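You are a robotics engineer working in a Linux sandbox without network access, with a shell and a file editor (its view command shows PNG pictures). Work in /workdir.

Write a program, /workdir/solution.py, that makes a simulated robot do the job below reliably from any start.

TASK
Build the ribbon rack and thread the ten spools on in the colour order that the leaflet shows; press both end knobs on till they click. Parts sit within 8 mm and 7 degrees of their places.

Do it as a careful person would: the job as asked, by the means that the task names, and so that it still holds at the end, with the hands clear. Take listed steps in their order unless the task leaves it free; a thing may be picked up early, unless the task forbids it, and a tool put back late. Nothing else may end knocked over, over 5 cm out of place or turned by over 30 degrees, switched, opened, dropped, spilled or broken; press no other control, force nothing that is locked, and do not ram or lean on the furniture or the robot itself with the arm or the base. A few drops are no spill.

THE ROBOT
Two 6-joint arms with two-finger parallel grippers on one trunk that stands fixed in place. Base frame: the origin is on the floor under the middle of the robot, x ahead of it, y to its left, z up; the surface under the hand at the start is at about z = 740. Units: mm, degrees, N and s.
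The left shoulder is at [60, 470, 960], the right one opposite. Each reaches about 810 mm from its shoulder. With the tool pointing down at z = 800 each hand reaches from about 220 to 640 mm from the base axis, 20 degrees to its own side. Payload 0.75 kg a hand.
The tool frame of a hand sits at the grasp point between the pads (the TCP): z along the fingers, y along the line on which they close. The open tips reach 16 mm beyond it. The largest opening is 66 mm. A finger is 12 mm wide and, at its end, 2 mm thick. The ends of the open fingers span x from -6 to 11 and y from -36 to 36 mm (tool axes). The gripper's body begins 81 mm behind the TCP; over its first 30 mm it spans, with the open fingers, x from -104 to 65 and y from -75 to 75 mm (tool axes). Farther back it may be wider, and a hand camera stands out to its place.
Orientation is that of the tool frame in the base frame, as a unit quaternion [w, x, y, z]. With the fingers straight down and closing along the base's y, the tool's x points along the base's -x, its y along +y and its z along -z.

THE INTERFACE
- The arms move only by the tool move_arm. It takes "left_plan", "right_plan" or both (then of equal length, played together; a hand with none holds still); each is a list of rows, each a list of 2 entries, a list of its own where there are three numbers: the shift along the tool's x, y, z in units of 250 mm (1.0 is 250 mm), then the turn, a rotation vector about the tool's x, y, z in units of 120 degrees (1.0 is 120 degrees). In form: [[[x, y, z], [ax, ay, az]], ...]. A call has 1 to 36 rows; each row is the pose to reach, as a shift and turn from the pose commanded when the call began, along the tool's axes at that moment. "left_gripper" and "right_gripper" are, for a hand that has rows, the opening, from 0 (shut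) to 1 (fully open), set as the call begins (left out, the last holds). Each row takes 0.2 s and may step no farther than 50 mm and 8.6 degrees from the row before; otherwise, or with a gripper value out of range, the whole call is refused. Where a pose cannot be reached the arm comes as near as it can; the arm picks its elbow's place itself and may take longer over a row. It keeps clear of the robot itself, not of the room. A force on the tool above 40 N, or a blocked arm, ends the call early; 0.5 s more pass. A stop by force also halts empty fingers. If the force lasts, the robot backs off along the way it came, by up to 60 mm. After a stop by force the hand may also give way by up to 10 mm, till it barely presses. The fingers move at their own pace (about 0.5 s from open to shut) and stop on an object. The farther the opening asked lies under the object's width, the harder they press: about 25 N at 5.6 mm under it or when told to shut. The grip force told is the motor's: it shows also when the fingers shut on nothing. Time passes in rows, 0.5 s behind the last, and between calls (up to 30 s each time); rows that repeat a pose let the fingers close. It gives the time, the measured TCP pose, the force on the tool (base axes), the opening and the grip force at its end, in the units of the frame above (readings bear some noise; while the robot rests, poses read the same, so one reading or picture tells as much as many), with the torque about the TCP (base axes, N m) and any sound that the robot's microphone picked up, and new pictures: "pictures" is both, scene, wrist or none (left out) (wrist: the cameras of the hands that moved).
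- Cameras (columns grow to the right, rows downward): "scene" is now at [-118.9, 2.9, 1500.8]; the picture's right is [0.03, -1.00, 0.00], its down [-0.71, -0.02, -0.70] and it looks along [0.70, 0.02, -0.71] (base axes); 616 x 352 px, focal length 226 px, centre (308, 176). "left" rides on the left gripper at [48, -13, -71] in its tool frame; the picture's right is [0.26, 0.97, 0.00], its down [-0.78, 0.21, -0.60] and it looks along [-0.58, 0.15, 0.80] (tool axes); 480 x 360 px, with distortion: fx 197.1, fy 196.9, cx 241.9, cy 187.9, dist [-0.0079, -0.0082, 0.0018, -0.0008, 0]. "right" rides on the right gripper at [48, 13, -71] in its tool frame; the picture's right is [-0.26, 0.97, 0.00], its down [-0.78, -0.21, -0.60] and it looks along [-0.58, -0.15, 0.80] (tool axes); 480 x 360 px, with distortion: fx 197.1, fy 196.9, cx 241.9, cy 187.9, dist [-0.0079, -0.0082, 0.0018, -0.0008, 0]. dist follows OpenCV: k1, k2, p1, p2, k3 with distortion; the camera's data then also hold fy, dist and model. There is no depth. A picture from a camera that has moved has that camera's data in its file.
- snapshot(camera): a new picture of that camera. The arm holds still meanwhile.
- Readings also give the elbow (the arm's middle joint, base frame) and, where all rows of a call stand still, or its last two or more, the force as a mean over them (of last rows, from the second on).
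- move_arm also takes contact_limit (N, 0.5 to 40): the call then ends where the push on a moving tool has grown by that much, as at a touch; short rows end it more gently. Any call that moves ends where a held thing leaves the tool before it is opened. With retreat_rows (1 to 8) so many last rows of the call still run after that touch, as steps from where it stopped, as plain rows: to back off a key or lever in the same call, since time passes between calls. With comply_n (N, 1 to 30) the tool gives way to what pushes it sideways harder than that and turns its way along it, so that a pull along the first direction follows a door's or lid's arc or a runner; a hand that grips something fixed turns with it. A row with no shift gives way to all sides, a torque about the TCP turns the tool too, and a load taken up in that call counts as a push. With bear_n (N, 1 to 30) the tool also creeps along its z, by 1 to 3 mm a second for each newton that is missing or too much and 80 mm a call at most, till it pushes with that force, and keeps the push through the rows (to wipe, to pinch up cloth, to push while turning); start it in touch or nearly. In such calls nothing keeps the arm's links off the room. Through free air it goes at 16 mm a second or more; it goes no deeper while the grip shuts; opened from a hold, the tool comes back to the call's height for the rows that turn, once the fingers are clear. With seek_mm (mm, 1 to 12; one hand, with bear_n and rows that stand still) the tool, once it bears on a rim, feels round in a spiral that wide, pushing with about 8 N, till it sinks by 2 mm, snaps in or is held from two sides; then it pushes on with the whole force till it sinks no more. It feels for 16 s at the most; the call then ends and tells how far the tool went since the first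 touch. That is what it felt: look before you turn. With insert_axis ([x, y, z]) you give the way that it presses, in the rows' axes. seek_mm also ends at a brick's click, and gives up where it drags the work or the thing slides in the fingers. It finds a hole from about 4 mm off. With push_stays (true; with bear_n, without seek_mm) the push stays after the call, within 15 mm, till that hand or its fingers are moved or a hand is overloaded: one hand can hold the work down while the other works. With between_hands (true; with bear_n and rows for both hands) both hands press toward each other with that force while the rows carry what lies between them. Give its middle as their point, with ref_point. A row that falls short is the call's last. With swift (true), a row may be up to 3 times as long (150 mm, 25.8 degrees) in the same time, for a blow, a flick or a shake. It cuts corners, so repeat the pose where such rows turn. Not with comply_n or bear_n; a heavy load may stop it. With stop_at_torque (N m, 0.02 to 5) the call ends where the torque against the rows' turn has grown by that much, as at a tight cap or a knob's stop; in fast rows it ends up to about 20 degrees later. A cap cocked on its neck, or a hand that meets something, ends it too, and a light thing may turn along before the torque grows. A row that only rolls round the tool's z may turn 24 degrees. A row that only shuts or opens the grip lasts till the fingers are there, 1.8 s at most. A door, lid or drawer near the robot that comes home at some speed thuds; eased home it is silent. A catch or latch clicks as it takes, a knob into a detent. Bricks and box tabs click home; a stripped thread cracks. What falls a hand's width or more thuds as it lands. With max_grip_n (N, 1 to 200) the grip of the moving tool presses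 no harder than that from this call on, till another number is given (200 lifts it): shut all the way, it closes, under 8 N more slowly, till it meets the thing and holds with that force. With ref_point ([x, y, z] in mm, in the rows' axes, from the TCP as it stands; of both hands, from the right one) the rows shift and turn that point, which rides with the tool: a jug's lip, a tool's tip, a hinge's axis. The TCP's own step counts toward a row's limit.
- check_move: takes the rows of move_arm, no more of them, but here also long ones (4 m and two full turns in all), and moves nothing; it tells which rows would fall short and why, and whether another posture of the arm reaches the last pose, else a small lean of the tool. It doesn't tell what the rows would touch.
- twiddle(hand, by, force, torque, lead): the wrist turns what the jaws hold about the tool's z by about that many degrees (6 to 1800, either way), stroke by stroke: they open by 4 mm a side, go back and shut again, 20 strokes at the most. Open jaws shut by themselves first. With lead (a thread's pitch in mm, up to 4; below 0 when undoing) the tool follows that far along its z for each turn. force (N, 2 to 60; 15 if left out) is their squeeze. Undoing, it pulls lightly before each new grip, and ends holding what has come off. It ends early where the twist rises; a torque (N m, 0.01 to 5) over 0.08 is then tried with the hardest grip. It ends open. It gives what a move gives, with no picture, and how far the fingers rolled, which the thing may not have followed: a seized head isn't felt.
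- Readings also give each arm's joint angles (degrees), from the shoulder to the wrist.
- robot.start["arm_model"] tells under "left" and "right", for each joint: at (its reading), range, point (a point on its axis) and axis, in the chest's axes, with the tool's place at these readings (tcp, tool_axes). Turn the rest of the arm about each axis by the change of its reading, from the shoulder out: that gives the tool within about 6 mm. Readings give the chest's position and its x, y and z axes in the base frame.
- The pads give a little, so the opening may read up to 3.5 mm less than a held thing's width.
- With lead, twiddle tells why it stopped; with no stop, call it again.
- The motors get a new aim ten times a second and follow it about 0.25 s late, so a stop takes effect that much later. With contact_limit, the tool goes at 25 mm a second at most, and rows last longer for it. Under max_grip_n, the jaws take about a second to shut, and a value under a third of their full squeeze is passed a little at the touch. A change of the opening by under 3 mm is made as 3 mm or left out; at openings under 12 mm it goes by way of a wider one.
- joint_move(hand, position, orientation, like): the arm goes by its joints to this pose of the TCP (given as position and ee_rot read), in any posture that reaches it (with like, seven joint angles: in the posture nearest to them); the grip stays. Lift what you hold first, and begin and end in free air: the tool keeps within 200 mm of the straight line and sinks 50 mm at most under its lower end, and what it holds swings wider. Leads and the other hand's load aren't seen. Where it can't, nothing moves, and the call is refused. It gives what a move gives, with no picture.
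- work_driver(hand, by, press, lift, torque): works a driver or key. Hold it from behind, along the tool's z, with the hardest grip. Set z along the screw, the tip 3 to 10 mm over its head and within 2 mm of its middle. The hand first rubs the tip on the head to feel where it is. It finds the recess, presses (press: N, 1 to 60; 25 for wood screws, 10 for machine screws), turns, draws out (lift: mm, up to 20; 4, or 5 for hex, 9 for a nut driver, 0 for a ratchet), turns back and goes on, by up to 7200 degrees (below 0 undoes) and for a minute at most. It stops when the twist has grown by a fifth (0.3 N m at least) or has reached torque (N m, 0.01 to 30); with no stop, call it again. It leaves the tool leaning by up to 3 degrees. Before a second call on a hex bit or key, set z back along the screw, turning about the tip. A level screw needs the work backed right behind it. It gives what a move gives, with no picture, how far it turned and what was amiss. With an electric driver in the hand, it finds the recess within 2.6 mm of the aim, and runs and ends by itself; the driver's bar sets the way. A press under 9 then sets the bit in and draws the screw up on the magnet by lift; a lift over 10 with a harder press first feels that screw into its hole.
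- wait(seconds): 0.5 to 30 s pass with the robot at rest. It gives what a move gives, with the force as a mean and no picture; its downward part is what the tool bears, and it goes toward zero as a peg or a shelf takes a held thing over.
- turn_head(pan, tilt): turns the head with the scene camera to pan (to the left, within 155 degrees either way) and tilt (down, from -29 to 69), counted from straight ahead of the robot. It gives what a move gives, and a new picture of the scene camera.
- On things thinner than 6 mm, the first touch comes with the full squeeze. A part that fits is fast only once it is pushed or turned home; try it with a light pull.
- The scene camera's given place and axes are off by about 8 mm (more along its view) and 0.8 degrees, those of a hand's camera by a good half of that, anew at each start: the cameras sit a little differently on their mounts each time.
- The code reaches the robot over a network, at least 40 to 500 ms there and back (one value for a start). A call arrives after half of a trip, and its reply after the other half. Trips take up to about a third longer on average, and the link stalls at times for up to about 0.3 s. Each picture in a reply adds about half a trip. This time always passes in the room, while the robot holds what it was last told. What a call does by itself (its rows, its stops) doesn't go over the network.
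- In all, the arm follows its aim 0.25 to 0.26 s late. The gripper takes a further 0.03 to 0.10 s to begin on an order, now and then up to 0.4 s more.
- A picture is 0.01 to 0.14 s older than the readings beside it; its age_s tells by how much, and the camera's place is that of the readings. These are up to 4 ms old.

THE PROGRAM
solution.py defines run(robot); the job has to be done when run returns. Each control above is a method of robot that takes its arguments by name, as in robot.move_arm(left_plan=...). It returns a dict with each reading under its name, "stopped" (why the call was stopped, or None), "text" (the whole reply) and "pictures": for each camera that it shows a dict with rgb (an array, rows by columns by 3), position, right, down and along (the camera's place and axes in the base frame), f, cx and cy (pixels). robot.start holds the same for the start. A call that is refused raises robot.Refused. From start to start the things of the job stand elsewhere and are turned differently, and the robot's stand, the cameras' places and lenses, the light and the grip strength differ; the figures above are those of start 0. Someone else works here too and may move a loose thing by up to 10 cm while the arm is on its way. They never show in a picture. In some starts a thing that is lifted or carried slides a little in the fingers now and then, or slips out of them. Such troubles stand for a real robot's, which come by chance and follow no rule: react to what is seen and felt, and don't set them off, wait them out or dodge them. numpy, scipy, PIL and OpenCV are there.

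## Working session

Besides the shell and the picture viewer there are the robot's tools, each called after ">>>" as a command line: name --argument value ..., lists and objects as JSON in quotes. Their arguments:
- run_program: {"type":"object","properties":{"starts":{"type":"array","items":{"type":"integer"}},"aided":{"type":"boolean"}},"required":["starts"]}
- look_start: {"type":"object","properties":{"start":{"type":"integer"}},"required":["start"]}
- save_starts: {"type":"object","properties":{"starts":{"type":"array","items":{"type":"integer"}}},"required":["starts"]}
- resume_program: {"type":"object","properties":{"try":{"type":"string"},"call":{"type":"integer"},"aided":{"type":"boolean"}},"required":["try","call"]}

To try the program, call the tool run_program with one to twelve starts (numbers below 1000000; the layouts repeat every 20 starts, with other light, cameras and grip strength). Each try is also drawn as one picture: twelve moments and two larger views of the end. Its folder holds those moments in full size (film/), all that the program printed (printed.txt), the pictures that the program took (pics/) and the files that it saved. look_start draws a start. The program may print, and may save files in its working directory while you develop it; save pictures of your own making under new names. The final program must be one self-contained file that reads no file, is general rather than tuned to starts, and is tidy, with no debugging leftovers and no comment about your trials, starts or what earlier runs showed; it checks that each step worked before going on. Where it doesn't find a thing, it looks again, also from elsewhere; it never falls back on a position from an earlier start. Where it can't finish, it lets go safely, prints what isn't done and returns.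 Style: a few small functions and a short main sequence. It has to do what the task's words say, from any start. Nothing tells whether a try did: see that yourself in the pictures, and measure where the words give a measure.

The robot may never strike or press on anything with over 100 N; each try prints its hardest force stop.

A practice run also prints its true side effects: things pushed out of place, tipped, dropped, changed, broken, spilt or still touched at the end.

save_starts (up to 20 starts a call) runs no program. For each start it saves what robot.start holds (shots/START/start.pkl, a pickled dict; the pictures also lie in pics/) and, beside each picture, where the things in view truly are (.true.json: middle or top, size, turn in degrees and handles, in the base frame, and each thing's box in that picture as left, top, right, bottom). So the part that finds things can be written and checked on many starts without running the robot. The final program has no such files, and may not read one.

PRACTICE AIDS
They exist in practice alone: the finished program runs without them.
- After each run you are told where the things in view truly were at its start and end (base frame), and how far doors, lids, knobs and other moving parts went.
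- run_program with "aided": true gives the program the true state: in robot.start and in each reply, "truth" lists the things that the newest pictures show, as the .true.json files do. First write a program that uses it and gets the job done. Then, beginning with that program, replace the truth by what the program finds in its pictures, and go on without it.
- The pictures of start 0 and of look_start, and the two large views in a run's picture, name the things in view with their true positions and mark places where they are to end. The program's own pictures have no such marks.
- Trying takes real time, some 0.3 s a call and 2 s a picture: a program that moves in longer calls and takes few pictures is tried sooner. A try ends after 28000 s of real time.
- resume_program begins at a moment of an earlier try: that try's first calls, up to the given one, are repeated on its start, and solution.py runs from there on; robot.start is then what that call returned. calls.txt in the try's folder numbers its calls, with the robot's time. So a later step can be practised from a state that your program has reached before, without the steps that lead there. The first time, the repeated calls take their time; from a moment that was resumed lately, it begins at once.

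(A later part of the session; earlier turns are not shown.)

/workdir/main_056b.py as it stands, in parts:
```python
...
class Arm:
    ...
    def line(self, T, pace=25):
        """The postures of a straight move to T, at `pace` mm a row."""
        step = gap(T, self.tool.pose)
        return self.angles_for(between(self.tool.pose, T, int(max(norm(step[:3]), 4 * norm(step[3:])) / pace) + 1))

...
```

View /workdir/runs/056_start7004/film.png

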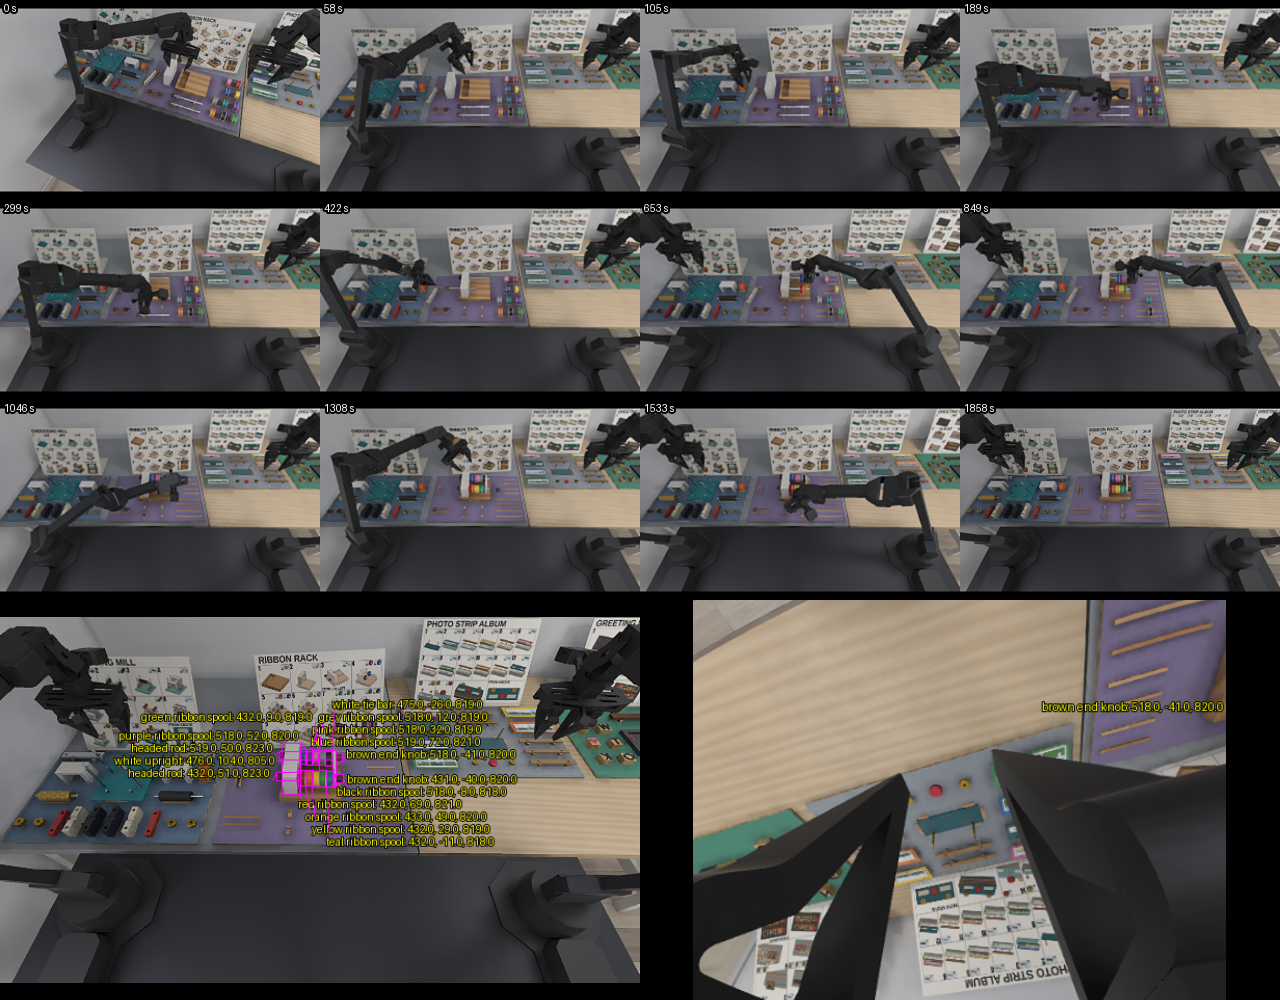

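View /workdir/runs/056_start7006/film.png

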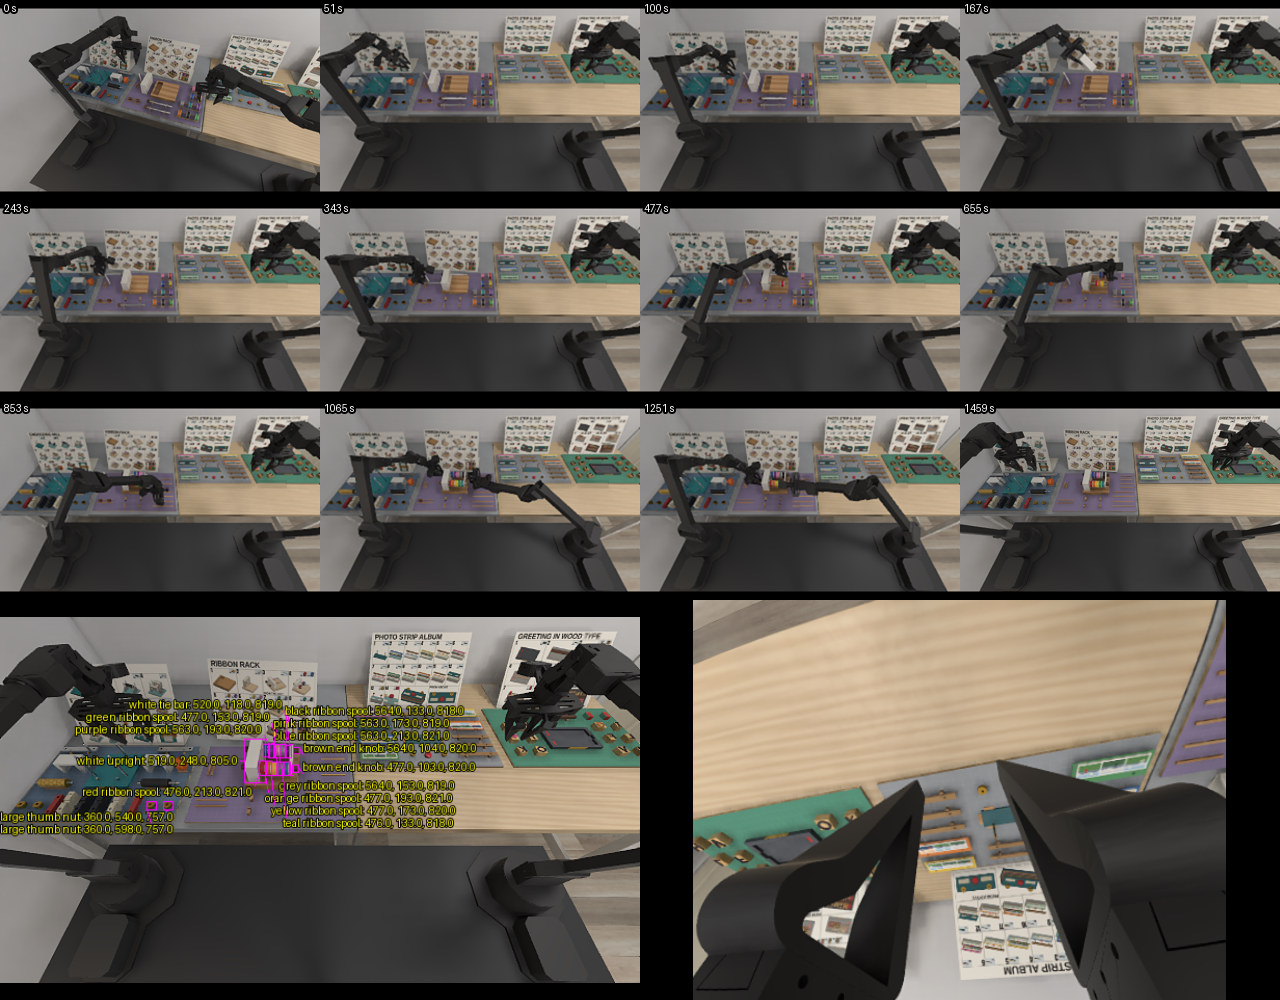

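```bash
cd /workdir; ls -la runs/056_start7006/film; ls runs/056_start7006/pics | tail -5; cat crop.py tile.py
```

```text
total 2628
drwxr-xr-x 2 agent agent   4096 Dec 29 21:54 .
drwxr-xr-x 4 agent agent   4096 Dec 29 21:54 ..
-rw-r--r-- 1 agent agent 258210 Jan  1  1970 00_0s.png
-rw-r--r-- 1 agent agent 215897 Jan  1  1970 01_51s.png
-rw-r--r-- 1 agent agent 214184 Jan  1  1970 02_100s.png
-rw-r--r-- 1 agent agent 214543 Jan  1  1970 03_167s.png
-rw-r--r-- 1 agent agent 211572 Jan  1  1970 04_243s.png
-rw-r--r-- 1 agent agent 213980 Jan  1  1970 05_343s.png
-rw-r--r-- 1 agent agent 212647 Jan  1  1970 06_477s.png
-rw-r--r-- 1 agent agent 212038 Jan  1  1970 07_655s.png
-rw-r--r-- 1 agent agent 211931 Jan  1  1970 08_853s.png
-rw-r--r-- 1 agent agent 218102 Jan  1  1970 09_1065s.png
-rw-r--r-- 1 agent agent 219197 Jan  1  1970 10_1251s.png
-rw-r--r-- 1 agent agent 257951 Jan  1  1970 11_1459s.png
706_left.png
708_left.json
708_left.png
709_left.json
709_left.png
import cv2,sys,numpy as np
# crop.py out x0 y0 w h scale cols files
out=sys.argv[1]; x,y,w,h=map(int,sys.argv[2:6]); sc=float(sys.argv[6]); cols=int(sys.argv[7]); ims=[]
for f in sys.argv[8:]:
    im=cv2.imread(f)
    if im.shape[1]==480: im=cv2.resize(cv2.rotate(im,cv2.ROTATE_180),None,fx=2,fy=2,interpolation=cv2.INTER_CUBIC)
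    im=cv2.resize(im[y:y+h,x:x+w],None,fx=sc,fy=sc,interpolation=cv2.INTER_CUBIC); cv2.putText(im,f.split('/')[-1][:-4],(3,14),0,0.5,(0,255,255),1); ims.append(im)
while len(ims)%cols: ims.append(ims[0]*0)
cv2.imwrite(out,np.vstack([np.hstack(ims[k:k+cols]) for k in range(0,len(ims),cols)]))
import cv2,sys,numpy as np
# usage: tile.py out scale cols [-r] files...
out=sys.argv[1]; sc=float(sys.argv[2]); cols=int(sys.argv[3]); fs=sys.argv[4:]
rot=False
if fs[0]=='-r': rot=True; fs=fs[1:]
ims=[]
for f in fs:
    im=cv2.imread(f)
    if rot: im=cv2.rotate(im,cv2.ROTATE_180)
    im=cv2.resize(im,None,fx=sc,fy=sc,interpolation=cv2.INTER_CUBIC if sc>1 else cv2.INTER_AREA)
    cv2.putText(im,f.split('/')[-1][:-4],(3,14),0,0.5,(0,255,255),1)
    ims.append(im)
h=max(i.shape[0] for i in ims); w=max(i.shape[1] for i in ims)
rows=(len(ims)+cols-1)//cols
o=np.zeros((rows*h,cols*w,3),np.uint8)
for k,im in enumerate(ims):
    o[k//cols*h:k//cols*h+im.shape[0],k%cols*w:k%cols*w+im.shape[1]]=im
cv2.imwrite(out,o)
```

```bash
cd /workdir && cat picplay.py | head -80; for s in 7006 7018; do ls runs/056_start$s/pics/*.png | head -42 | xargs -n1 basename | tr '\n' ' '; echo; done
```

```text
"""picplay.py RUN [module] [last picture]: runs the program against a kinematic robot that returns the run's pictures in order."""
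from devtools import *
import json, types, shutil, importlib
from scipy.spatial.transform import Rotation
class Done(BaseException): pass
class Robot:
    class Refused(Exception): pass
    def __init__(s, m, run, last=9999):
        s.m = m; s.folder = glob.glob('/workdir/runs/' + run + '*')[0]; n = s.folder.split('start')[-1]
        s.start = pickle.load(open(f'/workdir/shots/{n}/start.pkl', 'rb')); s.state = dict(s.start, pictures={}, stopped=None, text=''); s.width = 0
        s.files = [f for f in sorted(glob.glob(s.folder + '/pics/*.png')) if not os.path.basename(f).startswith('000') and int(os.path.basename(f)[:3]) <= last]
        s.mount = {k: np.linalg.inv(s.pose(k)) @ m.camera_pose(s.start['pictures'][k]) for k in m.SIDES}
        s.command = {k: s.pose(k) for k in m.SIDES}; s.number = 0; s.bench = None; s.hook = None
    def pose(s, side): return s.m.Arm.read_pose(types.SimpleNamespace(side=side), s.state)
    def set(s, side, T): s.state[side + '_position'] = T[:3, 3]; s.state[side + '_ee_rot'] = np.roll(Rotation.from_matrix(T[:3, :3]).as_quat(), 1)
    def shot(s, side):
        if not s.files: raise Done
        f = s.files.pop(0); s.number = int(os.path.basename(f)[:3])
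        if side not in f: log('DIVERGED at', f, side); raise Done
        d = json.load(open(f[:-4] + '.json')); d['rgb'] = cv2.imread(f)[..., ::-1].copy()
        if side in s.m.SIDES:
            T = s.m.camera_pose(d) @ np.linalg.inv(s.mount[side]); off = s.m.gap(T, s.pose(side)); s.set(side, T)
            log(f'PIC {s.number} {side} off {np.linalg.norm(off[:3]):.0f} mm {np.linalg.norm(off[3:]):.0f} deg')
        return d
    def turn_head(s, **kw): return dict(s.state, pictures={'scene': s.shot('scene')})
    def move_arm(s, **kw):
        for side in s.m.SIDES:
            if side + '_plan' in kw:
                row = kw[side + '_plan'][-1]; s.command[side] = s.command[side] @ s.m.pose(np.array(row[0]) * 250, np.array(row[1]) * 120); s.set(side, s.command[side])
            if side + '_gripper' in kw: s.state[side + '_opening'] = kw[side + '_gripper'] * 66 or s.width
        pics = {side: s.shot(side) for side in s.m.SIDES if 'pictures' in kw and side + '_plan' in kw}
        return dict(s.state, pictures=pics)
    def joint_move(s, hand, position, orientation):
        s.state[hand + '_position'], s.state[hand + '_ee_rot'] = position, orientation; s.command[hand] = s.pose(hand); return dict(s.state)
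class Counter:
    def __init__(s, robot): s.robot, s.start, s.Refused, s.reply = robot, robot.start, robot.Refused, {'time': 0}
    calls = property(lambda s: s.robot.number)
    def __getattr__(s, name): return getattr(s.robot, name)
def prepare(run, module='main_050', last=9999, out=None):
    m = importlib.import_module(module); robot = Robot(m, run, last); rec = Counter(robot)
    out = out or '/workdir/view/pp' + robot.folder.split('start')[-1]
    shutil.rmtree(out, ignore_errors=True); os.makedirs(out); os.chdir(out)
    m.friction = lambda a, d: 0 * a
    shut_on = m.shut_on
    def shut(bench, arm, part, hold, width, *a):
        robot.width = width - 1
        try: shut_on(bench, arm, part, hold, width, *a)
        finally: robot.width = 0
    m.shut_on = shut; m.borne = lambda *a: True; m.Arm.press = lambda *a: True
    m.squeeze = lambda bench, rod: setattr(bench.right, 'clicked', True)
    follow = m.Arm.follow
    m.Arm.follow = lambda self, path, free=True, **k: follow(self, path, False, **k)
    instrument(m, rec)
    return m, rec
if __name__ == '__main__':
    m, rec = prepare(sys.argv[1], *sys.argv[2:3], *map(int, sys.argv[3:4]))
    try: m.run(rec)
    except Done: pass
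000_left.png 000_right.png 000_scene.png 006_scene.png 007_right.png 009_right.png 011_right.png 014_left.png 015_left.png 017_left.png 019_left.png 021_left.png 023_left.png 025_left.png 027_left.png 029_left.png 031_left.png 033_left.png 037_left.png 039_left.png 040_right.png 043_left.png 045_left.png 060_left.png 062_left.png 065_left.png 067_left.png 068_left.png 069_right.png 072_left.png 073_left.png 082_left.png 088_left.png 089_left.png 090_left.png 097_left.png 100_right.png 102_left.png 104_left.png 105_left.png 113_left.png 126_left.png 
000_left.png 000_right.png 000_scene.png 007_scene.png 008_right.png 010_right.png 012_right.png 016_left.png 018_left.png 020_left.png 022_left.png 024_left.png 026_left.png 028_left.png 032_left.png 033_left.png 035_left.png 037_left.png 041_left.png 043_left.png 044_right.png 047_left.png 049_left.png 056_left.png 080_left.png 085_right.png 086_right.png 089_left.png 090_right.png 093_left.png 094_left.png 107_left.png 110_right.png 115_left.png 116_right.png 118_left.png 120_left.png 127_left.png 133_left.png 134_left.png 135_left.png 143_left.png 
```

>>> save_starts --starts '[7004,7006,7015,7018]'

```text
shots/7004: start.pkl, pics/000_scene.true.json, pics/000_right.true.json, pics/000_left.true.json
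shots/7006: start.pkl, pics/000_scene.true.json, pics/000_right.true.json, pics/000_left.true.json
shots/7015: start.pkl, pics/000_scene.true.json, pics/000_right.true.json, pics/000_left.true.json
shots/7018: start.pkl, pics/000_scene.true.json, pics/000_right.true.json, pics/000_left.true.json
```

```bash
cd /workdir
cd runs/056_start7006/pics && python /workdir/tile.py /workdir/view/j7006.png 0.8 4 -r 039_left.png 040_right.png 043_left.png 045_left.png 060_left.png 062_left.png 065_left.png 067_left.png 068_left.png 069_right.png 073_left.png 082_left.png; cd /workdir; sed -n 38,95p runs/056_start7006/calls.txt | tr '\n' ';'
```

```text
38 151.2 s move_arm;39 152.1 s move_arm;40 152.9 s move_arm;41 153.8 s move_arm;42 154.8 s move_arm;43 155.7 s move_arm;44 159.4 s move_arm;45 161.4 s move_arm;46 162.9 s move_arm;47 166.7 s move_arm;48 170.4 s move_arm;49 174.5 s move_arm;50 180.5 s move_arm;51 186.5 s move_arm;52 187.5 s move_arm;53 189.2 s move_arm;54 190.3 s move_arm;55 191.1 s move_arm;56 192.0 s move_arm;57 192.9 s move_arm;58 193.9 s move_arm;59 194.8 s move_arm;60 195.8 s move_arm;61 196.6 s move_arm;62 198.2 s move_arm;63 200.0 s move_arm;64 201.5 s move_arm;65 202.7 s move_arm;66 204.4 s move_arm;67 210.7 s move_arm;68 212.7 s move_arm;69 214.6 s move_arm;70 215.4 s move_arm;71 216.3 s move_arm;72 217.2 s move_arm;73 218.7 s move_arm;74 220.3 s move_arm;75 225.6 s move_arm;76 230.6 s move_arm;77 236.2 s move_arm;78 243.0 s move_arm;79 244.9 s move_arm;80 246.6 s move_arm;81 248.1 s move_arm;82 248.9 s move_arm;83 249.8 s move_arm;84 250.7 s move_arm;85 251.8 s move_arm;86 252.6 s move_arm;87 253.4 s move_arm;88 254.4 s move_arm;89 256.4 s move_arm;90 257.6 s move_arm;91 258.8 s move_arm;92 260.1 s move_arm;93 261.3 s move_arm;94 262.6 s move_arm;95 263.8 s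 move_arm;
```

View /workdir/view/j7006.png

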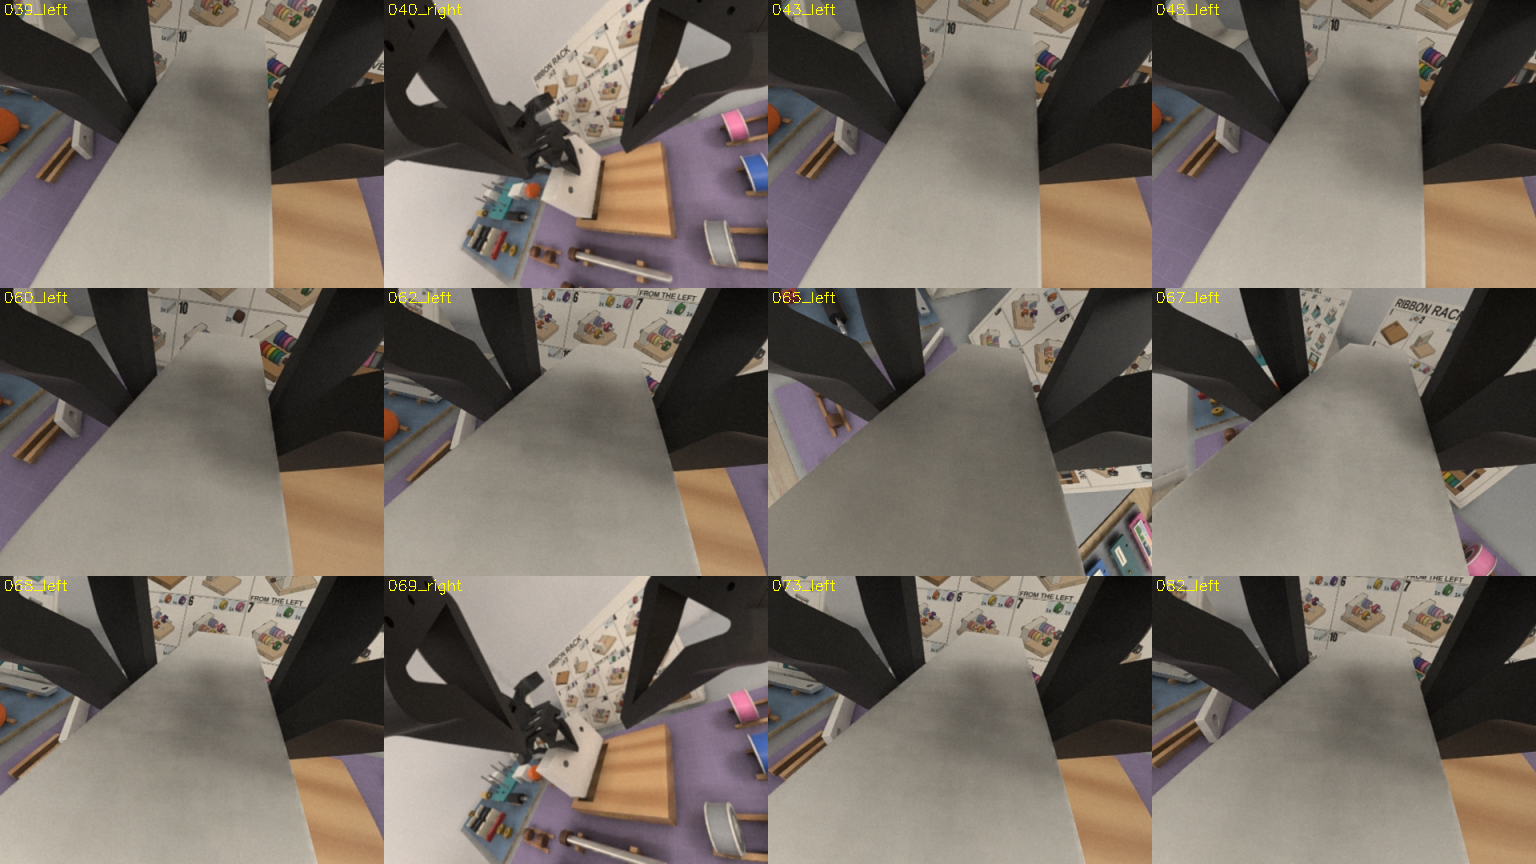

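```bash
cd /workdir/runs/056_start7006/film && python - <<'E'
import cv2,glob,numpy as np
fs=sorted(glob.glob('*.png'))
print(cv2.imread(fs[1]).shape)
ims=[]
for f in fs[1:]:
    im=cv2.imread(f)
    c=cv2.resize(im[120:220,160:340],None,fx=2.8,fy=2.8,interpolation=cv2.INTER_CUBIC)
    for x in range(0,c.shape[1],56): cv2.line(c,(x,0),(x,c.shape[0]),(0,255,0),1)
    for y in range(0,c.shape[0],56): cv2.line(c,(0,y),(c.shape[1],y),(0,255,0),1)
    cv2.putText(c,f[:-4],(3,14),0,.5,(0,255,255),1); ims.append(c)
ims.append(ims[0]*0)
cv2.imwrite('/workdir/view/b7006.png',np.vstack([np.hstack(ims[k:k+3]) for k in range(0,12,3)]))
E
```

```text
(400, 640, 3)
```

View /workdir/view/b7006.png

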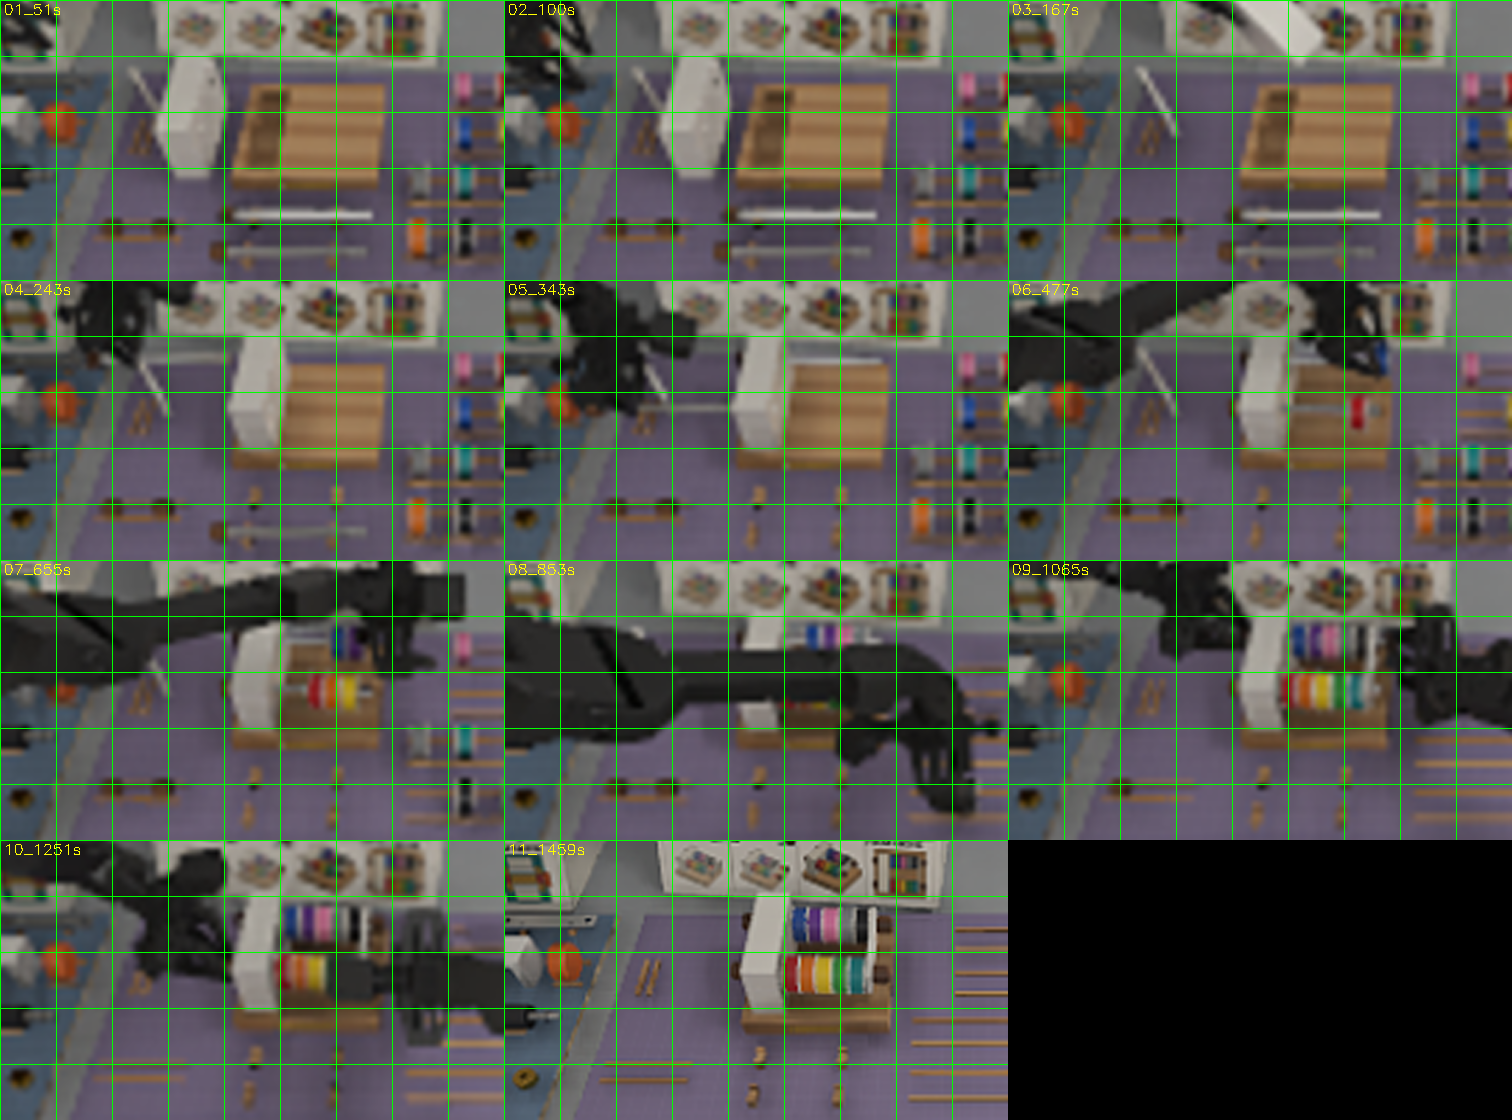

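```bash
cd /workdir/runs/056_start7006 && awk '$2>1190' calls.txt | awk '{printf "%s:%s ",$1,$2}'; echo; ls pics/*.png | tail -34 | xargs -n1 basename | tr '\n' ' '; cd pics; python /workdir/tile.py /workdir/view/k7006.png 0.66 5 -r $(ls *.png | tail -25)
```

```text
543:1190.8 544:1192.0 545:1192.9 546:1193.7 547:1194.6 548:1196.0 549:1197.3 550:1199.0 551:1205.0 552:1205.9 553:1215.6 554:1217.5 555:1223.9 556:1225.8 557:1228.2 558:1229.0 559:1229.9 560:1230.7 561:1231.6 562:1233.0 563:1234.9 564:1236.1 565:1237.8 566:1239.4 567:1240.5 568:1241.5 569:1242.6 570:1243.6 571:1244.7 572:1245.8 573:1246.8 574:1247.8 575:1248.9 576:1250.9 577:1255.4 578:1256.7 579:1257.9 580:1266.5 581:1273.5 582:1274.6 583:1281.1 584:1283.0 585:1285.0 586:1285.9 587:1287.3 588:1289.2 589:1290.0 590:1296.9 591:1298.4 592:1299.2 593:1300.4 594:1301.4 595:1302.5 596:1303.5 597:1304.6 598:1306.0 599:1307.2 600:1308.2 601:1309.3 602:1311.3 603:1317.5 604:1318.8 605:1320.0 606:1329.2 607:1330.2 608:1337.5 609:1338.5 610:1345.2 611:1346.9 612:1348.9 613:1349.7 614:1351.2 615:1353.0 616:1353.9 617:1355.9 618:1357.3 619:1358.3 620:1359.2 621:1360.0 622:1361.0 623:1361.9 624:1364.1 625:1366.0 626:1368.9 627:1370.3 628:1371.7 629:1373.3 630:1374.8 631:1376.0 632:1377.3 633:1382.8 634:1384.4 635:1392.8 636:1399.9 637:1406.9 638:1408.4 639:1418.7 640:1419.9 641:1422.1 642:1423.4 643:1424.7 644:1425.8 645:1427.6 646:1429.1 647:1430.3 648:1431.6 649:1433.0 650:1434.7 651:1440.0 652:1443.5 653:1445.7 654:1447.2 655:1455.0 656:1457.7 657:1459.0 
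604_left.png 606_right.png 608_right.png 609_left.png 610_left.png 618_right.png 619_right.png 630_right.png 634_left.png 635_left.png 637_right.png 638_left.png 639_left.png 644_right.png 645_right.png 657_right.png 661_left.png 663_left.png 665_right.png 666_left.png 667_left.png 672_right.png 673_right.png 679_right.png 685_right.png 688_left.png 689_left.png 690_left.png 691_left.png 694_left.png 697_left.png 706_left.png 708_left.png 709_left.png 
```

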